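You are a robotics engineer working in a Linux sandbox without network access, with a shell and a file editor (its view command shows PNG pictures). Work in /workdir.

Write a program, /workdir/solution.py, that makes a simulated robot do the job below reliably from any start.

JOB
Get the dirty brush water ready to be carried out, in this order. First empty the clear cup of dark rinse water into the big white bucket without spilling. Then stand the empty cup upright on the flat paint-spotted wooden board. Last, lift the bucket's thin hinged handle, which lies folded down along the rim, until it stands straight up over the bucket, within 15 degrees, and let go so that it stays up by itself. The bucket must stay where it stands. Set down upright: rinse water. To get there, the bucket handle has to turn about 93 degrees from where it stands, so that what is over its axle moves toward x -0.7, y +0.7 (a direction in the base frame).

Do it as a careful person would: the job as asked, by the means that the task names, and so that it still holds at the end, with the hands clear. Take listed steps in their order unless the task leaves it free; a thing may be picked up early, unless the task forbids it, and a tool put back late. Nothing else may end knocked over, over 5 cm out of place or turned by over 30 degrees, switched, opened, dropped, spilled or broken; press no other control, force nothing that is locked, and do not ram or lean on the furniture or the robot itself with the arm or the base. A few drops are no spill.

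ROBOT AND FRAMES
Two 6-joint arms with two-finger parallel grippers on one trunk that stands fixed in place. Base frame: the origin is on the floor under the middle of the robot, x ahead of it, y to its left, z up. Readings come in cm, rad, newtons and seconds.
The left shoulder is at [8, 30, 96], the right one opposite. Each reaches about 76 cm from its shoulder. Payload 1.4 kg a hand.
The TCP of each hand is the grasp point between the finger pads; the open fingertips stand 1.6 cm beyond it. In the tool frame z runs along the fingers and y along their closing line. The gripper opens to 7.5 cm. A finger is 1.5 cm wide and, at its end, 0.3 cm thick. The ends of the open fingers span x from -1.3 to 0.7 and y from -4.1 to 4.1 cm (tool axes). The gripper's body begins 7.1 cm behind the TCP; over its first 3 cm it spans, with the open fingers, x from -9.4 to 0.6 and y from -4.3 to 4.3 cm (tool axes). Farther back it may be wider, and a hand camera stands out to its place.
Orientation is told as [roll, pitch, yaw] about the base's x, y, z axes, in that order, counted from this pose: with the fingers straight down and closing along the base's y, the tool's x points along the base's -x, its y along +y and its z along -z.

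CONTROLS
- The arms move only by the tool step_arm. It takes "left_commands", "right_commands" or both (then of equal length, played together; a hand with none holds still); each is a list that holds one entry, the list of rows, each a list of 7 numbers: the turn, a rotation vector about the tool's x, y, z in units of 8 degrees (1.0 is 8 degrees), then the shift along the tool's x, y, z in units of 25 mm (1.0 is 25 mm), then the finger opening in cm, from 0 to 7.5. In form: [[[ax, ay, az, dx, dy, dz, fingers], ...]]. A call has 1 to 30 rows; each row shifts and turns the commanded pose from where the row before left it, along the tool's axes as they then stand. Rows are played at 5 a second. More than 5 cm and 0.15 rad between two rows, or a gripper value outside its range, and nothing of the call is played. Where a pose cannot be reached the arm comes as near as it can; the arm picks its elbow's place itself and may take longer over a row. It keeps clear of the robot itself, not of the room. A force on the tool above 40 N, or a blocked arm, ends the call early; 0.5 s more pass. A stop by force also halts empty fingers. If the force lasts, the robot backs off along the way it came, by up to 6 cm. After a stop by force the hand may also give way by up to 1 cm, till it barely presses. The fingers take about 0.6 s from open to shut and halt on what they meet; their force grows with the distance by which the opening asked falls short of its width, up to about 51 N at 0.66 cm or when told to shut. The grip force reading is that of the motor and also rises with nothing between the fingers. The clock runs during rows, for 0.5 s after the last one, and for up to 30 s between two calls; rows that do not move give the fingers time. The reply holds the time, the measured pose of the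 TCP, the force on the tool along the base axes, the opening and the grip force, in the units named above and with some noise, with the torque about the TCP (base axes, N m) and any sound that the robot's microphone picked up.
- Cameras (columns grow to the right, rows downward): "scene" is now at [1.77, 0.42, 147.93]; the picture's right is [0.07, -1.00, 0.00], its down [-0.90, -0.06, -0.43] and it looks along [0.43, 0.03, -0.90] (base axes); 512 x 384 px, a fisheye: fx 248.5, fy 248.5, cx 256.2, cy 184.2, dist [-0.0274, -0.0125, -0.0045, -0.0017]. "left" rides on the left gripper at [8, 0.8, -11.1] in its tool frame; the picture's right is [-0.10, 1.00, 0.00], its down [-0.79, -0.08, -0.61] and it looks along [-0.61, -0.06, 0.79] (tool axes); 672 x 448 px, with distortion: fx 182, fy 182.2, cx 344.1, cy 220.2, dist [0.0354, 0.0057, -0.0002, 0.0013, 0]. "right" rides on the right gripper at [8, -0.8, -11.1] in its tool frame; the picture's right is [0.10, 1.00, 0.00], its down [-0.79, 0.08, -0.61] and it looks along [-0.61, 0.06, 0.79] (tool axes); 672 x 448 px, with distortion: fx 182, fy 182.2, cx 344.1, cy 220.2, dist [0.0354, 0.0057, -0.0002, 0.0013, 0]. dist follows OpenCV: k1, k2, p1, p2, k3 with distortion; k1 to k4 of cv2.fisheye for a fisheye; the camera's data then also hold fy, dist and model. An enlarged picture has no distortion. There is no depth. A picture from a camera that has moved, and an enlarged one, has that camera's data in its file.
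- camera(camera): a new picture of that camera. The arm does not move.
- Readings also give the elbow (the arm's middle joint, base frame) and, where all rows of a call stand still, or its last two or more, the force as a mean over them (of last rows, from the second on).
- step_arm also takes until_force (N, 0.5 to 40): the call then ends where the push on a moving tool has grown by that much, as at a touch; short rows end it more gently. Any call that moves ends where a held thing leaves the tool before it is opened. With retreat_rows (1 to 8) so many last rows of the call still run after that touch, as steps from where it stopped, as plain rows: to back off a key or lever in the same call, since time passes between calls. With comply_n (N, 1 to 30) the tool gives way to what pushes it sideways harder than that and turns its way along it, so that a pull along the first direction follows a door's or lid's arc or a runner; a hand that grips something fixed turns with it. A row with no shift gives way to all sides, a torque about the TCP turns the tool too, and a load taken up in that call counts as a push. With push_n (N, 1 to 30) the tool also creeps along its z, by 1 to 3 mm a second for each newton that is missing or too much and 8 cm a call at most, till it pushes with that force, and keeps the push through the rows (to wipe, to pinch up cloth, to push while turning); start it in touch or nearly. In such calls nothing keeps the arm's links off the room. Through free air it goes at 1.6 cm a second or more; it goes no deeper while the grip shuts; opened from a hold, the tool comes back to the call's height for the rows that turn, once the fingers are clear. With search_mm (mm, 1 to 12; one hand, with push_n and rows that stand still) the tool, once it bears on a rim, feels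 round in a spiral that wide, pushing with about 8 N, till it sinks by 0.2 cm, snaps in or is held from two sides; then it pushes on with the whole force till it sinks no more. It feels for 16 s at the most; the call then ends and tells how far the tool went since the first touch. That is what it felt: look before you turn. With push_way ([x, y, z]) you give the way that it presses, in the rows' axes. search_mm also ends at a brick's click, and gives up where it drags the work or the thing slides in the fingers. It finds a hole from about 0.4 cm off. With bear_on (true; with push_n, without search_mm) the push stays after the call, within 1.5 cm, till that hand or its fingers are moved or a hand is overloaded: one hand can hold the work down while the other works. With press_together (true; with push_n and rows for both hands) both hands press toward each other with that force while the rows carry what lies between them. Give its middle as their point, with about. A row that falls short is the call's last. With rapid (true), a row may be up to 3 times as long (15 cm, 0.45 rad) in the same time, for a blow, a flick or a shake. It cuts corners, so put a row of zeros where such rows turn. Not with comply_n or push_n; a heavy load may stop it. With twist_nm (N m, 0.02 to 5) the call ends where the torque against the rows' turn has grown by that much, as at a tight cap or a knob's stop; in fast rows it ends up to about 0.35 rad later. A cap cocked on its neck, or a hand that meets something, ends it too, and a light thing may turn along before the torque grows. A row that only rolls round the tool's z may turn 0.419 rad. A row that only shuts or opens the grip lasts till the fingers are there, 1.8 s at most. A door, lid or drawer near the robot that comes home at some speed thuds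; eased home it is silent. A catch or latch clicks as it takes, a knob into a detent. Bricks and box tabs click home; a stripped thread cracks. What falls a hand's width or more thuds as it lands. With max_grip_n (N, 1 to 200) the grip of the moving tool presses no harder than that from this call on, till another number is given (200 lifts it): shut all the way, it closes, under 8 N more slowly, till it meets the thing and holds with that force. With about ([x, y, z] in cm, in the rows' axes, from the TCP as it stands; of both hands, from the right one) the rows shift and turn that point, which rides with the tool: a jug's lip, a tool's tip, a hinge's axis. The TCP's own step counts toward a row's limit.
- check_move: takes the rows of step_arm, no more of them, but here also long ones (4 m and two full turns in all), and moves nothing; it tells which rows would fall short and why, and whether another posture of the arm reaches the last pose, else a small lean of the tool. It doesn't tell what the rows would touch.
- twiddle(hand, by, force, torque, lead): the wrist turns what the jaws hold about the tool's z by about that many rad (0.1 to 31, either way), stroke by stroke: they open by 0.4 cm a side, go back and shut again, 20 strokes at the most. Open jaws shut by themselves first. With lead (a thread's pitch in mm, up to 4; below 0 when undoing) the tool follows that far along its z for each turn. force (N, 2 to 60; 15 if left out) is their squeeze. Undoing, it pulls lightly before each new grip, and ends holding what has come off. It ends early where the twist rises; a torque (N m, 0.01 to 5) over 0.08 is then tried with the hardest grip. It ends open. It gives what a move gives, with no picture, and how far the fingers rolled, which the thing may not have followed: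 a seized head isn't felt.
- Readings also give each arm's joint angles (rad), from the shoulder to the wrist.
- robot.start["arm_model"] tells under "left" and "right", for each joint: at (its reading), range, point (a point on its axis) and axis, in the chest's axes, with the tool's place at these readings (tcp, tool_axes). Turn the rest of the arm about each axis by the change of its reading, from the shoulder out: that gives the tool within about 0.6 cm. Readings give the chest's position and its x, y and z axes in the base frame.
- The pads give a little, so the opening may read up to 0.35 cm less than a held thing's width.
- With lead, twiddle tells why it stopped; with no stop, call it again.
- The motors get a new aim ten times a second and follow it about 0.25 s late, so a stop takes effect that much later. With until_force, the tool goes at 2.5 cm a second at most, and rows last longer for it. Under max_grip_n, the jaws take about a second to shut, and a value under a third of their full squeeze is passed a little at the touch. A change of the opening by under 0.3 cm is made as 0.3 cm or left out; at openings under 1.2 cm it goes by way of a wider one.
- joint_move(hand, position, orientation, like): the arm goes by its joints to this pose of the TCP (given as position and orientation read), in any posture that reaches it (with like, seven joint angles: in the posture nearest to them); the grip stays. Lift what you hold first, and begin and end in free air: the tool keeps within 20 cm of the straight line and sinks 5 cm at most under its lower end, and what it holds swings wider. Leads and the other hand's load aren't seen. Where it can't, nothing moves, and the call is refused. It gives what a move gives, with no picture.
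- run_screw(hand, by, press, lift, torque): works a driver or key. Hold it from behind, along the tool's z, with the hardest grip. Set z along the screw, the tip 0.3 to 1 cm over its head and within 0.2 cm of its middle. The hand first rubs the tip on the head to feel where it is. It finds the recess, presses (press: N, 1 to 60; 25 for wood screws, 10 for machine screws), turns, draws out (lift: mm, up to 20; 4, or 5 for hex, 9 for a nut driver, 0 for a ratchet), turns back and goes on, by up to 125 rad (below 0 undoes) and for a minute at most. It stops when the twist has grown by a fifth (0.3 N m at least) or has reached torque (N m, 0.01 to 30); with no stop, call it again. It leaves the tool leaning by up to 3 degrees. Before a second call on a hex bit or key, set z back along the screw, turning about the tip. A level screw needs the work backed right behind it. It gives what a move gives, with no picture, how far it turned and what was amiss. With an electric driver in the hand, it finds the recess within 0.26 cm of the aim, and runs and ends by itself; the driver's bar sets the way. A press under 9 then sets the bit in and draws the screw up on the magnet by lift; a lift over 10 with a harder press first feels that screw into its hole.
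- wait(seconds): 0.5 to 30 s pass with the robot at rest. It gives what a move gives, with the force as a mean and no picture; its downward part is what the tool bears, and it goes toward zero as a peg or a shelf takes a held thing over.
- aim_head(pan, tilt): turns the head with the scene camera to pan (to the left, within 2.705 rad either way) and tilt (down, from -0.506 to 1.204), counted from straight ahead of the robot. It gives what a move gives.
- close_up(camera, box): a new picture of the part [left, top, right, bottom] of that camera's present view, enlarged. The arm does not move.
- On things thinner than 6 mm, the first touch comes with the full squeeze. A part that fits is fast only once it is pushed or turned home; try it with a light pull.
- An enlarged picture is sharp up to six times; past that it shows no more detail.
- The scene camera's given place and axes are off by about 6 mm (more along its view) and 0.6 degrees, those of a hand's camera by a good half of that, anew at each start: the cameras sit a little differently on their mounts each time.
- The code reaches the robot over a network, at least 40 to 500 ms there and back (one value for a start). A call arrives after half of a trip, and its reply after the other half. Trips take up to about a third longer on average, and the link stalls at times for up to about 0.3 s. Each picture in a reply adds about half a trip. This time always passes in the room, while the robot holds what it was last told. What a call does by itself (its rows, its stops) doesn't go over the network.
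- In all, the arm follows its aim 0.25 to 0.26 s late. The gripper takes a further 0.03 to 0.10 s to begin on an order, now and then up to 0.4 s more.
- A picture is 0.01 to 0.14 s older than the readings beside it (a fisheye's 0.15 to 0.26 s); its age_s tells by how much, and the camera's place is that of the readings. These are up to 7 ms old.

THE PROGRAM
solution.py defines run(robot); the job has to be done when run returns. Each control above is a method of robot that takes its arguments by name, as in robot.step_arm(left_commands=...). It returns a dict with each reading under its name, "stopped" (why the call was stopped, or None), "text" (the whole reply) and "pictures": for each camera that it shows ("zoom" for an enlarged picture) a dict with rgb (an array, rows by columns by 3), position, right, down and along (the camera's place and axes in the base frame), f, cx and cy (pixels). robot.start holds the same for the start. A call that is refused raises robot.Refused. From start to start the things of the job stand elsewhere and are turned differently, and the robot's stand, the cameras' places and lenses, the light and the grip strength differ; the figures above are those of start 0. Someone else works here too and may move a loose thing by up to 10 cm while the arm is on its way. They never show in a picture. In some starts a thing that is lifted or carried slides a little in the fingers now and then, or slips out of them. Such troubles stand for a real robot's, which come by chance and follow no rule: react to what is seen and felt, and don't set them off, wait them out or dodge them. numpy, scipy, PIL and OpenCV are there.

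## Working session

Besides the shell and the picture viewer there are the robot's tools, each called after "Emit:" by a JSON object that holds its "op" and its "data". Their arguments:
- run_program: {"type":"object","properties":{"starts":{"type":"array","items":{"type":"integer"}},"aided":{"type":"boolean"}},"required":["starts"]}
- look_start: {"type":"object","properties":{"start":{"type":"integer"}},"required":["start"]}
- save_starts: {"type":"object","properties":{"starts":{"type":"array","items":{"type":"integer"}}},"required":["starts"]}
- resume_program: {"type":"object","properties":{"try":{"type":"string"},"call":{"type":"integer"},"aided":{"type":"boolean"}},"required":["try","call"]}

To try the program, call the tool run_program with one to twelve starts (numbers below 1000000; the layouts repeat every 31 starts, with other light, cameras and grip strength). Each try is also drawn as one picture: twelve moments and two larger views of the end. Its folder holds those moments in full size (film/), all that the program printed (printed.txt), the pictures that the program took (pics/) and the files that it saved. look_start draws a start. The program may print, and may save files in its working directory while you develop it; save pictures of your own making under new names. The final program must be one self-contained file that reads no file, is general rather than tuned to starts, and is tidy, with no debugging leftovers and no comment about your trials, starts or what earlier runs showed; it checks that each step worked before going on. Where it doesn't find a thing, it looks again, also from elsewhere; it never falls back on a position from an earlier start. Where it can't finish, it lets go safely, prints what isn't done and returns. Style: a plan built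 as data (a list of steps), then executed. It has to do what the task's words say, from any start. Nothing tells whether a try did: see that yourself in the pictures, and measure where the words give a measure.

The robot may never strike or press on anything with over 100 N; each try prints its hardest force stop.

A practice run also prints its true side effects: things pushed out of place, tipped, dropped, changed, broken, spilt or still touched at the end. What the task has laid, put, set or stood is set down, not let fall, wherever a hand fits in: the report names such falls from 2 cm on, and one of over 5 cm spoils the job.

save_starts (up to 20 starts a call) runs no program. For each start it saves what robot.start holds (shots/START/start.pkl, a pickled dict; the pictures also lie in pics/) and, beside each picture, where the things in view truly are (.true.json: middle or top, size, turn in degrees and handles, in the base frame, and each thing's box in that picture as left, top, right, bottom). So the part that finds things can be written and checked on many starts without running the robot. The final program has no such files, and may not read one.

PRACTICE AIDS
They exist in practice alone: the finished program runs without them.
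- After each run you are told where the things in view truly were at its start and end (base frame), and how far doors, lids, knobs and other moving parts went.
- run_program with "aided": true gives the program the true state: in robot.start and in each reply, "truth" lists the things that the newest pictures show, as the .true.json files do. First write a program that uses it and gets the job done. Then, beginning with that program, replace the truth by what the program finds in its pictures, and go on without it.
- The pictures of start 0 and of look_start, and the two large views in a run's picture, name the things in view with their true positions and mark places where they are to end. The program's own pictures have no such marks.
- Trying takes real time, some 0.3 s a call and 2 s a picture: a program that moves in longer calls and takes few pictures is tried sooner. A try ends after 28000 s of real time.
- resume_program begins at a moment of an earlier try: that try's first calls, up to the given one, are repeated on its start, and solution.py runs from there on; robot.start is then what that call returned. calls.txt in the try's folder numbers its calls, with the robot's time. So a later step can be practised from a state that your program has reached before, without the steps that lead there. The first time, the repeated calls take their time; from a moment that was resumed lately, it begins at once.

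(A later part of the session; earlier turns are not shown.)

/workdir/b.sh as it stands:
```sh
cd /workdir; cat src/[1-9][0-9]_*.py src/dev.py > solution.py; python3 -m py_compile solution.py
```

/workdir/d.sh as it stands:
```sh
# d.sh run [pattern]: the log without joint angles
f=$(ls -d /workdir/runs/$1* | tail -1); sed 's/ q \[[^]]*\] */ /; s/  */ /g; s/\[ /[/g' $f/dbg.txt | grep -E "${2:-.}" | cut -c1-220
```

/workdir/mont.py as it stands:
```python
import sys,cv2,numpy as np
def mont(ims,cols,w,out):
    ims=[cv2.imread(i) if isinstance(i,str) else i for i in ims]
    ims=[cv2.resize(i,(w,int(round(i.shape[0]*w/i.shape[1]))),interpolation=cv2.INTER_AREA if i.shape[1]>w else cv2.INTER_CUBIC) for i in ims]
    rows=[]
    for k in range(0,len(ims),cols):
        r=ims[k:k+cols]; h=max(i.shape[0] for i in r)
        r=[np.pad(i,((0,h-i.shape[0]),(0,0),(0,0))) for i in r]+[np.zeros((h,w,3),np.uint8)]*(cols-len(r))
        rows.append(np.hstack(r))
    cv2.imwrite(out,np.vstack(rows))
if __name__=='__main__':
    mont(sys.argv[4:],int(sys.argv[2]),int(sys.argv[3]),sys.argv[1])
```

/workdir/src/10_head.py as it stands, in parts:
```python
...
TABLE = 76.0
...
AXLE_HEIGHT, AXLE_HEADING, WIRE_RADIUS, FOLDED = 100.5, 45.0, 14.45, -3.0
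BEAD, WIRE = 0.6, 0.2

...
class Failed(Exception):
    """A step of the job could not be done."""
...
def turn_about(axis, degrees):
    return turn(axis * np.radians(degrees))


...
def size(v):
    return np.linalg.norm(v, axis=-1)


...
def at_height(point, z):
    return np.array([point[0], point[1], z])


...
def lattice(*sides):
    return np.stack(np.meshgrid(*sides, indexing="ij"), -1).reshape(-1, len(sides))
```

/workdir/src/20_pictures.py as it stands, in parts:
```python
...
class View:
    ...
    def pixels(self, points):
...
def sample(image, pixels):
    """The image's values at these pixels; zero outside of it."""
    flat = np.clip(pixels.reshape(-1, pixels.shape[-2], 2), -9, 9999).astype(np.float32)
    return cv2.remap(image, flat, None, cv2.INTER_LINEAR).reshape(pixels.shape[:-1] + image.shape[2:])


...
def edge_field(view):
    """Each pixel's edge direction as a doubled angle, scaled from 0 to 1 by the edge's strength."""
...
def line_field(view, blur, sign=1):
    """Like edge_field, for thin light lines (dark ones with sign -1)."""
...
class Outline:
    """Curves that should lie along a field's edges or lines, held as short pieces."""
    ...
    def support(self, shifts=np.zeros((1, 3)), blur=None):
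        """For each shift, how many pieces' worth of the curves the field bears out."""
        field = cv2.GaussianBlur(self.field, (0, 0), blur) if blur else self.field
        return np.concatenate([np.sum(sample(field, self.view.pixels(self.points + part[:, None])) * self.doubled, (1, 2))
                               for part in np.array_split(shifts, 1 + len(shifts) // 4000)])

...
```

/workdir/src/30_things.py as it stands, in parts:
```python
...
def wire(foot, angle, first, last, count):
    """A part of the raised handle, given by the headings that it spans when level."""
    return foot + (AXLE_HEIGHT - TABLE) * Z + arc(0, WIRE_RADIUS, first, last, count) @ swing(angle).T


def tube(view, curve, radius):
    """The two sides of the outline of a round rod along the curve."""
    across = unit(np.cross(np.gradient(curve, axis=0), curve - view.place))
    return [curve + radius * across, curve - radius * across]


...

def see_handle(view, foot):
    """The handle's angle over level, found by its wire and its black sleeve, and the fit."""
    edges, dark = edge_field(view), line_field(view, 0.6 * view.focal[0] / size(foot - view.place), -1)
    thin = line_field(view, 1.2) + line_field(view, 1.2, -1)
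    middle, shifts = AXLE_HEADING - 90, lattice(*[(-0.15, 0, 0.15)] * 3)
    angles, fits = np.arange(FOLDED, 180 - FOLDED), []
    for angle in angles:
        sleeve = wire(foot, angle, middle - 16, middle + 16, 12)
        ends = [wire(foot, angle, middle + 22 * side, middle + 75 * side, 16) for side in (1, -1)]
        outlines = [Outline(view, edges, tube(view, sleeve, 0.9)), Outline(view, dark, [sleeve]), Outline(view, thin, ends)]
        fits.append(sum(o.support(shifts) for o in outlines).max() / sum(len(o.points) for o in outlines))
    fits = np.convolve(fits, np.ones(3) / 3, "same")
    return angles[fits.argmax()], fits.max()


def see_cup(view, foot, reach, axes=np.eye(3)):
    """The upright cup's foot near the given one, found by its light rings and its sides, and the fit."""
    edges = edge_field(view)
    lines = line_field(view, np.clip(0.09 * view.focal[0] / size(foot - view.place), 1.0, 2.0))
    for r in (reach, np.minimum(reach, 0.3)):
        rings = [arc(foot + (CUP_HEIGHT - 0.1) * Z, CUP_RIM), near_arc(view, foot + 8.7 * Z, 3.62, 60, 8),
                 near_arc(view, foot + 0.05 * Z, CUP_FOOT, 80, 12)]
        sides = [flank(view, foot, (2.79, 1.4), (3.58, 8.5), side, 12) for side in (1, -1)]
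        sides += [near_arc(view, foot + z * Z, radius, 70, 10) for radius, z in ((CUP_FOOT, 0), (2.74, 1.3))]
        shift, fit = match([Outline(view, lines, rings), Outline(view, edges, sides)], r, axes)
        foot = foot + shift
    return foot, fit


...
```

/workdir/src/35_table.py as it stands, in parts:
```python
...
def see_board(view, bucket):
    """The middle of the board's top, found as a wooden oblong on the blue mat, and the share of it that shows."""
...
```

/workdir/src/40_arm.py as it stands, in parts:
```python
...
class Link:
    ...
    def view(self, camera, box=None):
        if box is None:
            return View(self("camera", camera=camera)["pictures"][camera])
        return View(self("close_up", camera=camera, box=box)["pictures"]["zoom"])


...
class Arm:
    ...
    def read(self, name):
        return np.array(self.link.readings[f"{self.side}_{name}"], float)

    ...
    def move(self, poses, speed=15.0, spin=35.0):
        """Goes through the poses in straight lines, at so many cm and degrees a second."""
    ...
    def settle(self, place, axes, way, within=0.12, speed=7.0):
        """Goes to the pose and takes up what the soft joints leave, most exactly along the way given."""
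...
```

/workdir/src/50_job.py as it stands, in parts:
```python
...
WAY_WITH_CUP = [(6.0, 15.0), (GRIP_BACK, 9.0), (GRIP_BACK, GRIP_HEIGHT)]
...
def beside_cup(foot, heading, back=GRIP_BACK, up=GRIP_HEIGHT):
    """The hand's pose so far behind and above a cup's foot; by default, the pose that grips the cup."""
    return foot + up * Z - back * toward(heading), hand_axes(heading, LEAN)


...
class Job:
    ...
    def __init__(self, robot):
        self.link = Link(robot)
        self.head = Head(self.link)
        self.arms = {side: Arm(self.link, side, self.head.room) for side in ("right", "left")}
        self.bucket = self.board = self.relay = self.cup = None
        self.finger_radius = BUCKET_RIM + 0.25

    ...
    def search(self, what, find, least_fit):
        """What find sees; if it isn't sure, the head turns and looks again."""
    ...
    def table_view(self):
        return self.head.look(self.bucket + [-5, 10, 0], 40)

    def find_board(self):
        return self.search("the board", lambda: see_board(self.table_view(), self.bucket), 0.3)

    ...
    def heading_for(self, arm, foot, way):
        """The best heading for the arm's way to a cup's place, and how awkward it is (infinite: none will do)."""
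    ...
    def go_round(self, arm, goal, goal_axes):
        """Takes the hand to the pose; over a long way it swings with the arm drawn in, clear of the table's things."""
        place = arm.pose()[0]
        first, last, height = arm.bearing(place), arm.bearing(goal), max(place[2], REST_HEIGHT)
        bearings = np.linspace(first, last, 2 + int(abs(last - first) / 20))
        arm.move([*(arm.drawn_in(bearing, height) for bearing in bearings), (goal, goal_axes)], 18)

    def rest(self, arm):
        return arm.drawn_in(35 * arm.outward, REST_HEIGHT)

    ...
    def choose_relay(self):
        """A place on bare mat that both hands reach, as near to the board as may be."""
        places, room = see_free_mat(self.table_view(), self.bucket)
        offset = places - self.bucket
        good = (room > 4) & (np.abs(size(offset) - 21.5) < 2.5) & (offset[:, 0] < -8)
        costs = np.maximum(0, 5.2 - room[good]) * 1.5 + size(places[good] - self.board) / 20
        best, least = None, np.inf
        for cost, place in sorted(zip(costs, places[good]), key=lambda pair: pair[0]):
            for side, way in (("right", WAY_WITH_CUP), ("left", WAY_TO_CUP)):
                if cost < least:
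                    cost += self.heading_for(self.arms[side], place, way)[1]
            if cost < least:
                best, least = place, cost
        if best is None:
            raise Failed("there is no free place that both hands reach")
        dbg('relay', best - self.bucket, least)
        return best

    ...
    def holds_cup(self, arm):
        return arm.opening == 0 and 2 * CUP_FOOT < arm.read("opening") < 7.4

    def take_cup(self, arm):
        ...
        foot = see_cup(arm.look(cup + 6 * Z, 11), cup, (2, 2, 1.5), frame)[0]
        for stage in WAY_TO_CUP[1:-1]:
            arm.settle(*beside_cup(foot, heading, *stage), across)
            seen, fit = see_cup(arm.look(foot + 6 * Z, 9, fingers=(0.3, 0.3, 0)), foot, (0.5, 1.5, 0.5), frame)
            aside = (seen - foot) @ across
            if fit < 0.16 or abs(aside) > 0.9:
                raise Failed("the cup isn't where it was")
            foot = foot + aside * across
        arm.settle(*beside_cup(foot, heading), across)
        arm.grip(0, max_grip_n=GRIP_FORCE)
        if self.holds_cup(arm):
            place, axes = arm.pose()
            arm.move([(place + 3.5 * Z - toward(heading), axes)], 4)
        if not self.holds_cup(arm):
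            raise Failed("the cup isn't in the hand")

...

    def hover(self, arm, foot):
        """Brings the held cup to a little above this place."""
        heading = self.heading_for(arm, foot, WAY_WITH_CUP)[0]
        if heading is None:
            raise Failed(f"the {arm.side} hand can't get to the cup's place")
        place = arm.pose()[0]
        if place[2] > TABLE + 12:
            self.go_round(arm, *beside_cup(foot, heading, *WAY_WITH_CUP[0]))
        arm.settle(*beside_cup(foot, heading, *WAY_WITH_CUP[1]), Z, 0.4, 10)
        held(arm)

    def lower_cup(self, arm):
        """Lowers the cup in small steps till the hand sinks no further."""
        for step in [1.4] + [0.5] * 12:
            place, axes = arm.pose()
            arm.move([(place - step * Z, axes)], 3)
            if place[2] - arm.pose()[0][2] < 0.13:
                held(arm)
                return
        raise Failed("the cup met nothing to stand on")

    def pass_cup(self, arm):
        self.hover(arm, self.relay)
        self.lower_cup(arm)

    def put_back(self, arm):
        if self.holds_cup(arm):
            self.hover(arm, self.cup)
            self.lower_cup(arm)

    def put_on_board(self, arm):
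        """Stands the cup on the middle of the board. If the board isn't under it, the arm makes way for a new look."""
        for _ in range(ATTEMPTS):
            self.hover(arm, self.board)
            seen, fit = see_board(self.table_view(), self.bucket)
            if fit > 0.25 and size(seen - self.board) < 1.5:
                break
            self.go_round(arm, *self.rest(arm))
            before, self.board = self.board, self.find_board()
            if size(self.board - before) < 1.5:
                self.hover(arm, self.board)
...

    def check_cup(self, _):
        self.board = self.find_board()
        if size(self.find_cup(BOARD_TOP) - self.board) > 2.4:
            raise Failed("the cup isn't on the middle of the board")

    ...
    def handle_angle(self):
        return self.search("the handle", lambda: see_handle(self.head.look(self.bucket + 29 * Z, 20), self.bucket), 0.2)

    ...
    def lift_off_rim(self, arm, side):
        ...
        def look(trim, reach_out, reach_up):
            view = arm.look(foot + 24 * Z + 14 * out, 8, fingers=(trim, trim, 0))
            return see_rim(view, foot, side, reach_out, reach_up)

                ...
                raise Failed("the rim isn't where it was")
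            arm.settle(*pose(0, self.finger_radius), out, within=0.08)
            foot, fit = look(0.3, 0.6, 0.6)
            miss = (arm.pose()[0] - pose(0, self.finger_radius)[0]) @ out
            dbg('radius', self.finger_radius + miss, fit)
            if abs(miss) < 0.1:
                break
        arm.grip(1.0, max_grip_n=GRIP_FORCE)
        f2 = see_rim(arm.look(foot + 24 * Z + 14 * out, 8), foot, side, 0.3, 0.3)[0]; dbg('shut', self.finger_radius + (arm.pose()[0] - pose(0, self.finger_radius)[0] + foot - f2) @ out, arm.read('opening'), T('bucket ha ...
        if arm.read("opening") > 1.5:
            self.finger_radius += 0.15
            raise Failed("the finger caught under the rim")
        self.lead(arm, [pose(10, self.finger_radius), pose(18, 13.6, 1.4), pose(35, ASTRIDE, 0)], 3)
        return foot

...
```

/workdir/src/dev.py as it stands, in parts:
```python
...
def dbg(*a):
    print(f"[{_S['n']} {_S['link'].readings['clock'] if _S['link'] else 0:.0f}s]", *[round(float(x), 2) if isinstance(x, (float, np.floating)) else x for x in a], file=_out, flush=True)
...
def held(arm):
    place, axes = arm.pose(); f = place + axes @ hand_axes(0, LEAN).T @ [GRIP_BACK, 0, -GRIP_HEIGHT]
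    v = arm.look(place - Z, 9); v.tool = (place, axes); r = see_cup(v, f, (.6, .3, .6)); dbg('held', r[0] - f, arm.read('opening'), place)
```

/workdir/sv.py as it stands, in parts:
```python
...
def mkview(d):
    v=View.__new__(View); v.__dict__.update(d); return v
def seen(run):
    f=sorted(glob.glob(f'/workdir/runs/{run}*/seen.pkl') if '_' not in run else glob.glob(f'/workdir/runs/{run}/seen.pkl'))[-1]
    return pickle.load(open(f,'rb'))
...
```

View /workdir/runs/019_start12/film.png

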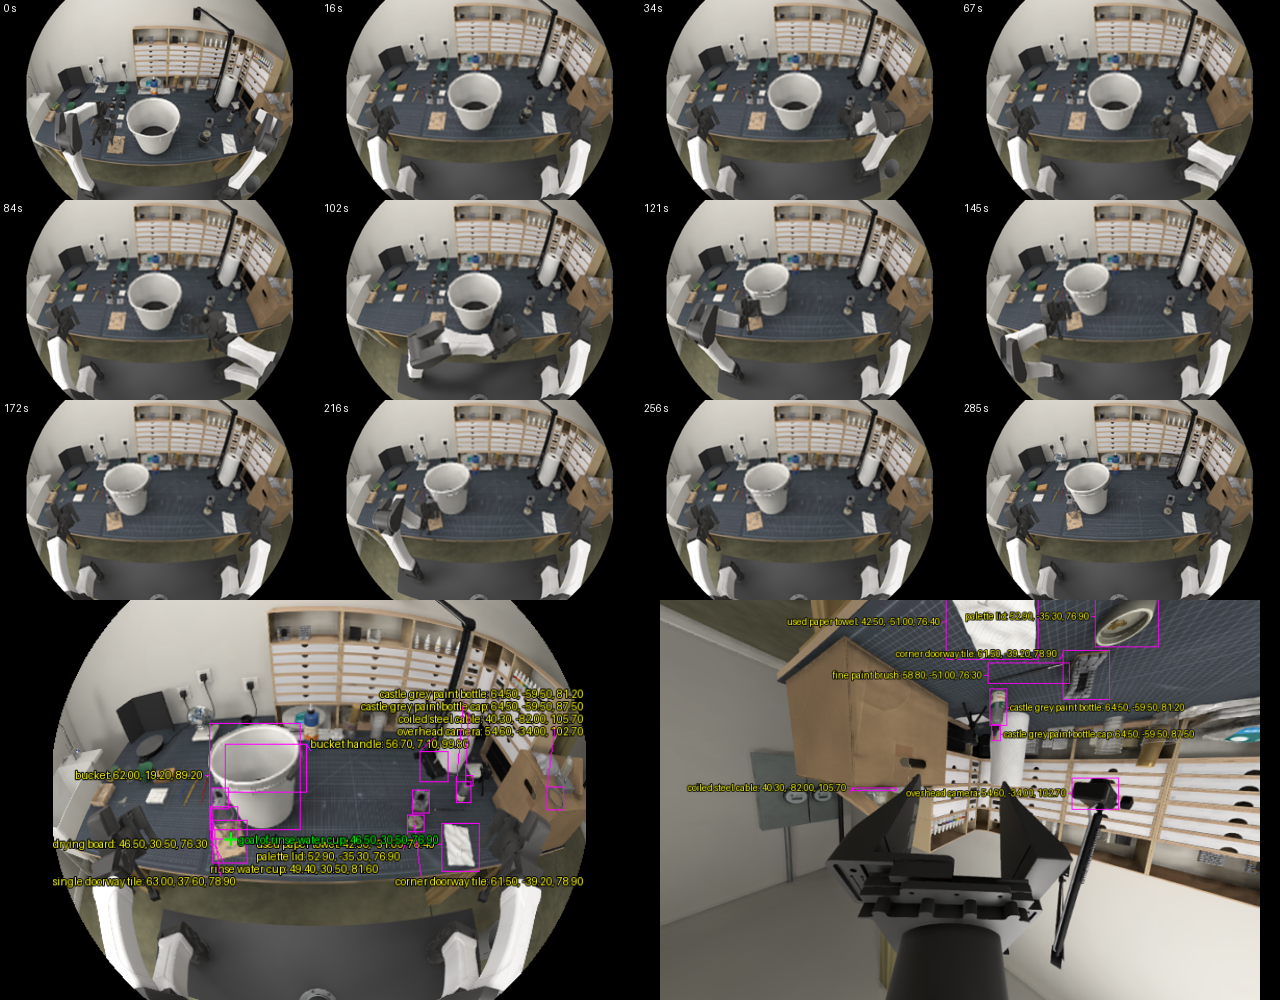

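```bash
cd /workdir && sh d.sh 019_start17 | grep -vE 'mount|offsets' | awk -F'[[ ]' '$2>=62 && $2<=97' | grep -vE '0\.1[0-9] T:cup|\] l 1 p' | cut -c1-150; cat > t8.py <<'EOF'
from sv import *
def curve(view,foot):
    edges, dark = edge_field(view), line_field(view, 0.6 * view.focal[0] / size(foot - view.place), -1)
    thin = line_field(view, 1.2) + line_field(view, 1.2, -1)
    grey=cv2.GaussianBlur(view.rgb.mean(-1).astype(np.float32),(0,0),1.5); white=np.percentile(grey,90)
    middle, shifts = AXLE_HEADING - 90, lattice(*[(-0.15, 0, 0.15)] * 3); F=[]
    for angle in np.arange(-3,183):
        sleeve = wire(foot, angle, middle - 16, middle + 16, 12)
        ends = [wire(foot, angle, middle + 22 * side, middle + 75 * side, 16) for side in (1, -1)]
        o = [Outline(view, edges, tube(view, sleeve, 0.9)), Outline(view, dark, [sleeve]), Outline(view, thin, ends)]
        s=np.array([x.support(shifts) for x in o]); k=s.sum(0).argmax()
        F.append([angle,s[:,k].sum()/68,*(s[:,k]/[24,12,32]),np.mean(sample(grey,view.pixels(sleeve)))/white])
    return np.array(F)
for run in ('019_start0','019_start13','019_start17','016_start0','016_start8'):
    for n,name,d,a,k,r,t in seen(run):
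        if name=='see_handle':
            F=curve(mkview(d),a[0]); true=90-t['bucket handle']['now']
            print(run,n,round(true,1),*[G[G[:,1].argmax()] for G in (F[:40],F[40:146],F[146:])])
EOF
python3 t8.py | sed 's/  */ /g'
```

```text
[63 82s] see_cup [39.28 12.67 76.3 ] 0.31 T:cup c=[40.6, 12.6, 81.0] t=0 y=-150.0
[63 82s] agree [1.69 0.03 -0.3 ] [-0.63 1.89 0.36 1.9 -0.25 -2.04]
[64 82s] see_cup [39.91 12.69 76.17] 0.28 T:cup c=[40.6, 12.6, 81.0] t=0 y=-150.0
[65 85s] l 5 p [32.55, 15.73, 89.89] F [-1.5, 1.4, 4.6] g 7.5 0.1 
[66 85s] see_cup [39.95 12.29 76.14] 0.24 T:cup c=[40.6, 12.6, 81.0] t=0 y=-150.0
[67 88s] l 5 p [35.41, 14.08, 83.43] F [-0.2, 2.0, 5.2] g 7.5 0.0 
[70 89s] see_cup [39.03 12.89 76.14] 0.27 T:cup c=[40.6, 12.6, 81.0] t=0 y=-150.0
[71 92s] l 5 p [41.39, 11.11, 83.7] F [-3.4, 0.5, -1.7] g 7.5 0.0 
[73 94s] l 2 p [41.4, 11.05, 83.42] F [-2.2, 0.6, 1.0] g 6.7 7.5 
[74 96s] l 5 p [40.53, 11.48, 86.71] F [2.6, -1.3, -1.4] g 6.7 7.5 
[74 96s] == put_on_board left
[75 98s] l 7 p [48.27, 22.73, 87.83] F [-0.4, 1.2, 3.9] g 6.7 7.2 
[77 100s] see_cup [47.67 23.51 80.5 ] 0.24 T:cup c=[48.0, 23.2, 85.4] t=0 y=-131.0
[77 100s] held [0.67 -0.14 -0.05] 6.7 [47.69 23.55 85.55]
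[78 100s] see_board [46.89 23.41 76.6 ] 0.72 T:board c=[46.7, 23.6, 76.3] t=0 y=-179.0
[79 102s] l 3 p [48.93, 22.96, 86.49] F [-0.7, 0.2, -0.5] g 6.7 7.4 
[87 108s] see_cup [48.2 23.46 76.97] 0.25 T:cup c=[49.1, 23.2, 81.6] t=1 y=-131.0
[87 108s] held [0.15 -0.24 0.28] 6.7 [48.59 23.62 81.71]
[87 108s] == withdraw left
[88 109s] l 2 p [49.5, 22.84, 83.75] F [-0.4, 0.4, 2.6] g 7.5 0.0 
[89 112s] l 11 p [38.83, 24.6, 93.79] F [0.4, -0.1, -3.0] g 7.5 0.1 
[90 116s] l 14 p [28.86, 45.35, 104.27] F [0.0, 0.1, 1.1] g 7.5 0.1 
[90 116s] == check_cup left
[91 116s] see_board [46.89 23.66 76.6 ] 0.83 T:board c=[46.7, 23.6, 76.3] t=0 y=-179.0
[92 116s] see_cup [52.64 -39.75 76.6 ] 0.21 T:cup c=[49.1, 23.2, 81.6] t=0 y=-131.0
[94 116s] see_cup [45.4 3.56 76.6 ] 0.21 T:cup c=[49.1, 23.2, 81.6] t=0 y=-131.0
[96 116s] see_cup [49.47 23.25 76.6 ] 0.4 T:cup c=[49.1, 23.2, 81.6] t=0 y=-131.0
[97 116s] see_cup [49.41 23.23 76.6 ] 0.45 T:cup c=[49.1, 23.2, 81.6] t=0 y=-131.0
[97 116s] FAILED the cup isn't on the middle of the board
[97 116s] == withdraw left
[97 116s] == take_cup left
019_start0 101 -3.0 [8. 0.44 0.22 0.74 0.49 0.39] [99. 0.18 0.22 0.52 0.02 0.59] [167. 0.31 0.2 0.37 0.38 0.87]
019_start0 118 88.3 [11. 0.33 0.4 0.68 0.16 0.45] [88. 0.37 0.43 0.03 0.45 0.51] [167. 0.32 0.2 0.38 0.39 0.89]
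019_start0 120 88.9 [8. 0.34 0.21 0.74 0.28 0.4 ] [88. 0.39 0.47 -0.03 0.48 0.52] [167. 0.32 0.2 0.38 0.39 0.89]
019_start0 125 94.0 [11. 0.33 0.35 0.71 0.17 0.45] [92. 0.38 0.44 -0.06 0.51 0.53] [167. 0.33 0.23 0.38 0.38 0.89]
019_start0 128 94.0 [11. 0.34 0.38 0.71 0.17 0.46] [93. 0.37 0.45 -0.05 0.46 0.52] [167. 0.32 0.21 0.38 0.38 0.89]
019_start0 130 91.7 [10. 0.34 0.39 0.72 0.16 0.41] [90. 0.33 0.47 -0.06 0.38 0.53] [167. 0.33 0.21 0.39 0.39 0.89]
019_start0 136 91.6 [8. 0.38 0.21 0.72 0.37 0.4 ] [92. 0.4 0.39 -0.01 0.55 0.47] [167. 0.31 0.21 0.38 0.37 0.88]
019_start0 137 91.6 [8. 0.37 0.2 0.73 0.37 0.39] [91. 0.39 0.4 -0.02 0.54 0.5 ] [167. 0.31 0.2 0.37 0.37 0.88]
019_start13 102 -3.0 [12. 0.39 0.41 0.72 0.25 0.35] [114. 0.13 0.26 -0.06 0.1 0.94] [167. 0.33 0.23 0.42 0.38 0.77]
019_start13 117 82.5 [11. 0.31 0.4 0.47 0.18 0.45] [82. 0.34 0.45 -0.06 0.4 0.53] [167. 0.34 0.23 0.44 0.39 0.77]
019_start13 123 82.5 [11. 0.3 0.41 0.5 0.14 0.45] [82. 0.42 0.46 -0.05 0.56 0.52] [167. 0.33 0.22 0.43 0.38 0.77]
019_start13 124 82.5 [11. 0.3 0.4 0.5 0.15 0.45] [82. 0.41 0.45 -0.07 0.57 0.52] [167. 0.33 0.22 0.42 0.38 0.77]
019_start17 143 -3.0 [10. 0.44 0.41 0.72 0.36 0.37] [37. 0.15 0.06 -0.05 0.3 0.53] [165. 0.27 0.16 0.35 0.32 0.77]
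019_start17 160 85.9 [13. 0.38 0.45 0.68 0.21 0.38] [85. 0.38 0.46 0.06 0.44 0.51] [165. 0.27 0.16 0.37 0.33 0.78]
019_start17 166 85.9 [8. 0.4 0.18 0.74 0.44 0.39] [84. 0.43 0.45 0. 0.58 0.53] [166. 0.26 0.12 0.39 0.31 0.79]
019_start17 167 85.9 [8. 0.4 0.18 0.74 0.44 0.39] [84. 0.43 0.46 0. 0.58 0.53] [165. 0.26 0.15 0.37 0.3 0.78]
016_start0 100 -3.0 [8. 0.43 0.22 0.72 0.47 0.38] [99. 0.18 0.21 0.39 0.07 0.6 ] [167. 0.28 0.17 0.36 0.34 0.87]
016_start0 116 -3.0 [8. 0.42 0.24 0.76 0.43 0.38] [99. 0.17 0.21 0.54 -0. 0.6 ] [167. 0.34 0.22 0.38 0.42 0.87]
016_start0 132 183.0 [8. 0.36 0.21 0.76 0.33 0.38] [37. 0.16 0.12 0.1 0.23 0.53] [179. 0.56 0.41 0.71 0.61 0.36]
016_start0 135 183.0 [8. 0.36 0.21 0.76 0.33 0.38] [99. 0.17 0.22 0.5 0.02 0.6 ] [180. 0.56 0.43 0.69 0.61 0.39]
016_start8 111 -3.0 [7. 0.45 0.27 0.65 0.51 0.51] [47. 0.16 0.17 -0.07 0.24 0.69] [165. 0.33 0.19 0.33 0.43 0.83]
016_start8 126 95.1 [7. 0.35 0.27 0.66 0.29 0.51] [94. 0.47 0.5 -0.06 0.64 0.51] [165. 0.33 0.19 0.33 0.44 0.83]
```

```bash
cd /workdir && python3 - <<'EOF'
p='/workdir/src/30_things.py'; s=open(p).read()
old=s[s.index('def see_handle'):s.index('def see_cup')]
new='''def see_handle(view, foot):
    """The handle's angle over level: where its wire and sleeve are seen to stand, else on which side it lies."""
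    edges, thin = edge_field(view), line_field(view, 1.2) + line_field(view, 1.2, -1)
    middle, shifts = AXLE_HEADING - 90, lattice(*[(-0.15, 0, 0.15)] * 3)

    def sleeve(angle):
        return wire(foot, angle, middle - 16, middle + 16, 12)

    def fit(angle):
        ends = [wire(foot, angle, middle + 22 * side, middle + 75 * side, 16) for side in (1, -1)]
        outlines = [Outline(view, edges, tube(view, sleeve(angle), SLEEVE)), Outline(view, thin, ends)]
        return sum(o.support(shifts) for o in outlines).max() / sum(len(o.points) for o in outlines)

    angles = np.arange(60, 121)
    fits = np.convolve([fit(angle) for angle in angles], np.ones(3) / 3, "same")
    dbg('handle fit', fits.max())
    if fits.max() > 0.27:
        return angles[fits.argmax()]
    grey = view.rgb.mean(-1).astype(np.float32)
    sleeve_in_front = sample(grey, view.pixels(sleeve(180 - FOLDED))).mean() < 0.45 * np.percentile(grey, 90)
    dbg('sleeve', sample(grey, view.pixels(sleeve(180 - FOLDED))).mean() / np.percentile(grey, 90))
    return 180 - FOLDED if sleeve_in_front else FOLDED


'''
s=s.replace(old,new); open(p,'w').write(s)
p='/workdir/src/10_head.py'; s=open(p).read()
s=s.replace("BEAD, WIRE = 0.6, 0.2","BEAD, WIRE, SLEEVE = 0.6, 0.2, 0.9"); open(p,'w').write(s)

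p='/workdir/src/50_job.py'; s=open(p).read()
s=s.replace('''        return self.search("the handle", lambda: see_handle(self.head.look(self.bucket + 29 * Z, 20), self.bucket), 0.2)''','''        return see_handle(self.head.look(self.bucket + 29 * Z, 20), self.bucket)''')
s=s.replace("size(places[good] - self.board) / 20","size(places[good] - self.board) / 10")
old=s[s.index('    def hover'):s.index('    def check_cup')]
new='''    def hover(self, arm, foot):
        """Brings the held cup to a little above this place. Gives the hand's pose there."""
        heading = self.heading_for(arm, foot, WAY_WITH_CUP)[0]
        if heading is None:
            raise Failed(f"the {arm.side} hand can't get to the cup's place")
        foot = foot + turn_about(Z, heading) @ self.hand_error
        place, goal = arm.pose()[0], beside_cup(foot, heading, *WAY_WITH_CUP[1])
        if place[2] > TABLE + 12 or size(np.linspace(place, foot, 20)[:, :2] - self.bucket[:2]).min() < 17:
            self.go_round(arm, *beside_cup(foot, heading, *WAY_WITH_CUP[0]))
        arm.settle(*goal, Z, 0.4, 10)
        held(arm)
        return goal

    def lower_cup(self, arm, place, axes):
        """Lowers the cup from this pose in small steps till the hand sinks no further."""
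        for step in [1.4] + [0.5] * 12:
            height = arm.pose()[0][2]
            arm.move([(at_height(place, height - step), axes)], 3)
            if height - arm.pose()[0][2] < 0.13:
                held(arm)
                return
        raise Failed("the cup met nothing to stand on")

    def pass_cup(self, arm):
        self.lower_cup(arm, *self.hover(arm, self.relay))

    def put_back(self, arm):
        if self.holds_cup(arm):
            self.lower_cup(arm, *self.hover(arm, self.cup))

    def put_on_board(self, arm):
        """Stands the cup on the middle of the board. If the board isn't under it, the arm makes way for a new look."""
        pose = self.hover(arm, self.board)
        for _ in range(2):
            seen, fit = see_board(self.table_view(), self.bucket)
            if fit > 0.25 and size(seen - self.board) < 1.5:
                break
            self.go_round(arm, *self.rest(arm))
            before, self.board = self.board, self.find_board()
            pose = self.hover(arm, self.board)
            if size(self.board - before) < 1.5:
                break
        self.lower_cup(arm, *pose)

'''
s=s.replace(old,new)
s=s.replace('''        arm.settle(*beside_cup(foot, heading), across)
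''','''        self.hand_error = at_height(foot - cup, 0) @ frame
        arm.settle(*beside_cup(foot, heading), across)
''')
s=s.replace("self.relay = self.cup = None","self.relay = self.cup = self.hand_error = None")
s=s.replace("self.board) > 2.4","self.board) > 2.6")
open(p,'w').write(s)
EOF
cat > t8.py <<'EOF'
from sv import *
import sv; sv.dbg=lambda *a:print(a[0],round(float(a[1]),2),end=' ')
for run in ('019_start0','019_start13','019_start17','016_start0','016_start8'):
    for n,name,d,a,k,r,t in seen(run):
        if name=='see_handle': print(see_handle(mkview(d),a[0]),round(90-t['bucket handle']['now'],1))
EOF
python3 t8.py; grep relay runs/019*/dbg.txt
```

```text
handle fit 0.14 sleeve 0.6 -3.0 -3.0
handle fit 0.45 87 88.3
handle fit 0.46 88 88.9
handle fit 0.46 93 94.0
handle fit 0.45 93 94.0
handle fit 0.4 91 91.7
handle fit 0.48 91 91.6
handle fit 0.48 91 91.6
handle fit 0.16 sleeve 0.69 -3.0 -3.0
handle fit 0.41 82 82.5
handle fit 0.5 83 82.5
handle fit 0.5 83 82.5
handle fit 0.16 sleeve 0.65 -3.0 -3.0
handle fit 0.45 84 85.9
handle fit 0.51 85 85.9
handle fit 0.51 85 85.9
handle fit 0.14 sleeve 0.6 -3.0 -3.0
handle fit 0.14 sleeve 0.61 -3.0 -3.0
handle fit 0.14 sleeve 0.45 -3.0 183.0
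handle fit 0.14 sleeve 0.45 183.0 183.0
handle fit 0.16 sleeve 0.65 -3.0 -3.0
handle fit 0.55 94 95.1
runs/019_start0/dbg.txt:[9 9s] relay [-12.  16.   0.] 2.38
runs/019_start12/dbg.txt:[9 10s] relay [-11. -20.   0.] 2.73
runs/019_start13/dbg.txt:[9 10s] relay [-12.  15.   0.] 1.87
runs/019_start17/dbg.txt:[9 10s] relay [-11.  16.   0.] 2.66
```

```bash
cd /workdir && python3 - <<'EOF'
p='/workdir/src/30_things.py'; s=open(p).read()
old=s[s.index("    angles = np.arange(60, 121)"):s.index('def see_cup')]
new='''    angles = np.arange(60, 121)
    fits = np.convolve([fit(angle) for angle in angles], np.ones(3) / 3, "same")
    dbg('handle fit', fits.max())
    if fits.max() > 0.27:
        return angles[fits.argmax()]
    dbg('sleeve', max(fit(angle) for angle in range(178, 185)))
    return 180 - FOLDED if max(fit(angle) for angle in range(178, 185)) > 0.36 else FOLDED


'''
s=s.replace(old,new); open(p,'w').write(s)
EOF
python3 t8.py | grep sleeve; sh b.sh
```

```text
handle fit 0.14 sleeve 0.23 -3.0 -3.0
handle fit 0.16 sleeve 0.19 -3.0 -3.0
handle fit 0.16 sleeve 0.2 -3.0 -3.0
handle fit 0.14 sleeve 0.21 -3.0 -3.0
handle fit 0.14 sleeve 0.24 -3.0 -3.0
handle fit 0.14 sleeve 0.59 183.0 183.0
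handle fit 0.14 sleeve 0.58 183.0 183.0
handle fit 0.16 sleeve 0.25 -3.0 -3.0
```

```bash
cd /workdir && sed -i 's/range(178, 185)) > 0.36/range(178, 185)) > 0.4/' src/30_things.py && sh b.sh && cat > st.py <<'EOF'
"""per-run summary of the held cup, the handle and the fits"""
import sys,glob,re
for d in sorted(glob.glob(f'/workdir/runs/{sys.argv[1]}*'),key=lambda d:int(d.split('start')[1])):
    L=[re.sub(' +',' ',l) for l in open(d+'/dbg.txt').read().split('\n')]
    held=[re.search(r't=(\d+)',L[i-1]).group(1)+'/'+re.search(r'\] ([\d.]+) \[',l).group(1) for i,l in enumerate(L) if '] held' in l and 't=' in L[i-1]]
    grips=[float(m.group(2)) for l in L if (m:=re.search(r' g ([\d.]+) ([\d.]+)',l))]
    shut=[' '.join(l.split()[3:5]) for l in L if '] shut' in l]
    rim=[l.split('] ')[2].split()[0] for l in L if 'see_rim' in l]
    h=[l.split()[3]+'/'+(str(round(90-float(l.split('n=')[1]))) if 'n=' in l else '') for l in L if 'see_handle' in l]
    print(d.split('_')[1],'held',*held,'maxgrip',max(grips),'shut',shut,'rim',min(rim or ['']),'handle',*h)
    for l in L:
        if re.search('TEXT|CRASH|Error',l): print('    ',l[:170])
EOF
```

```text
(no output)
```

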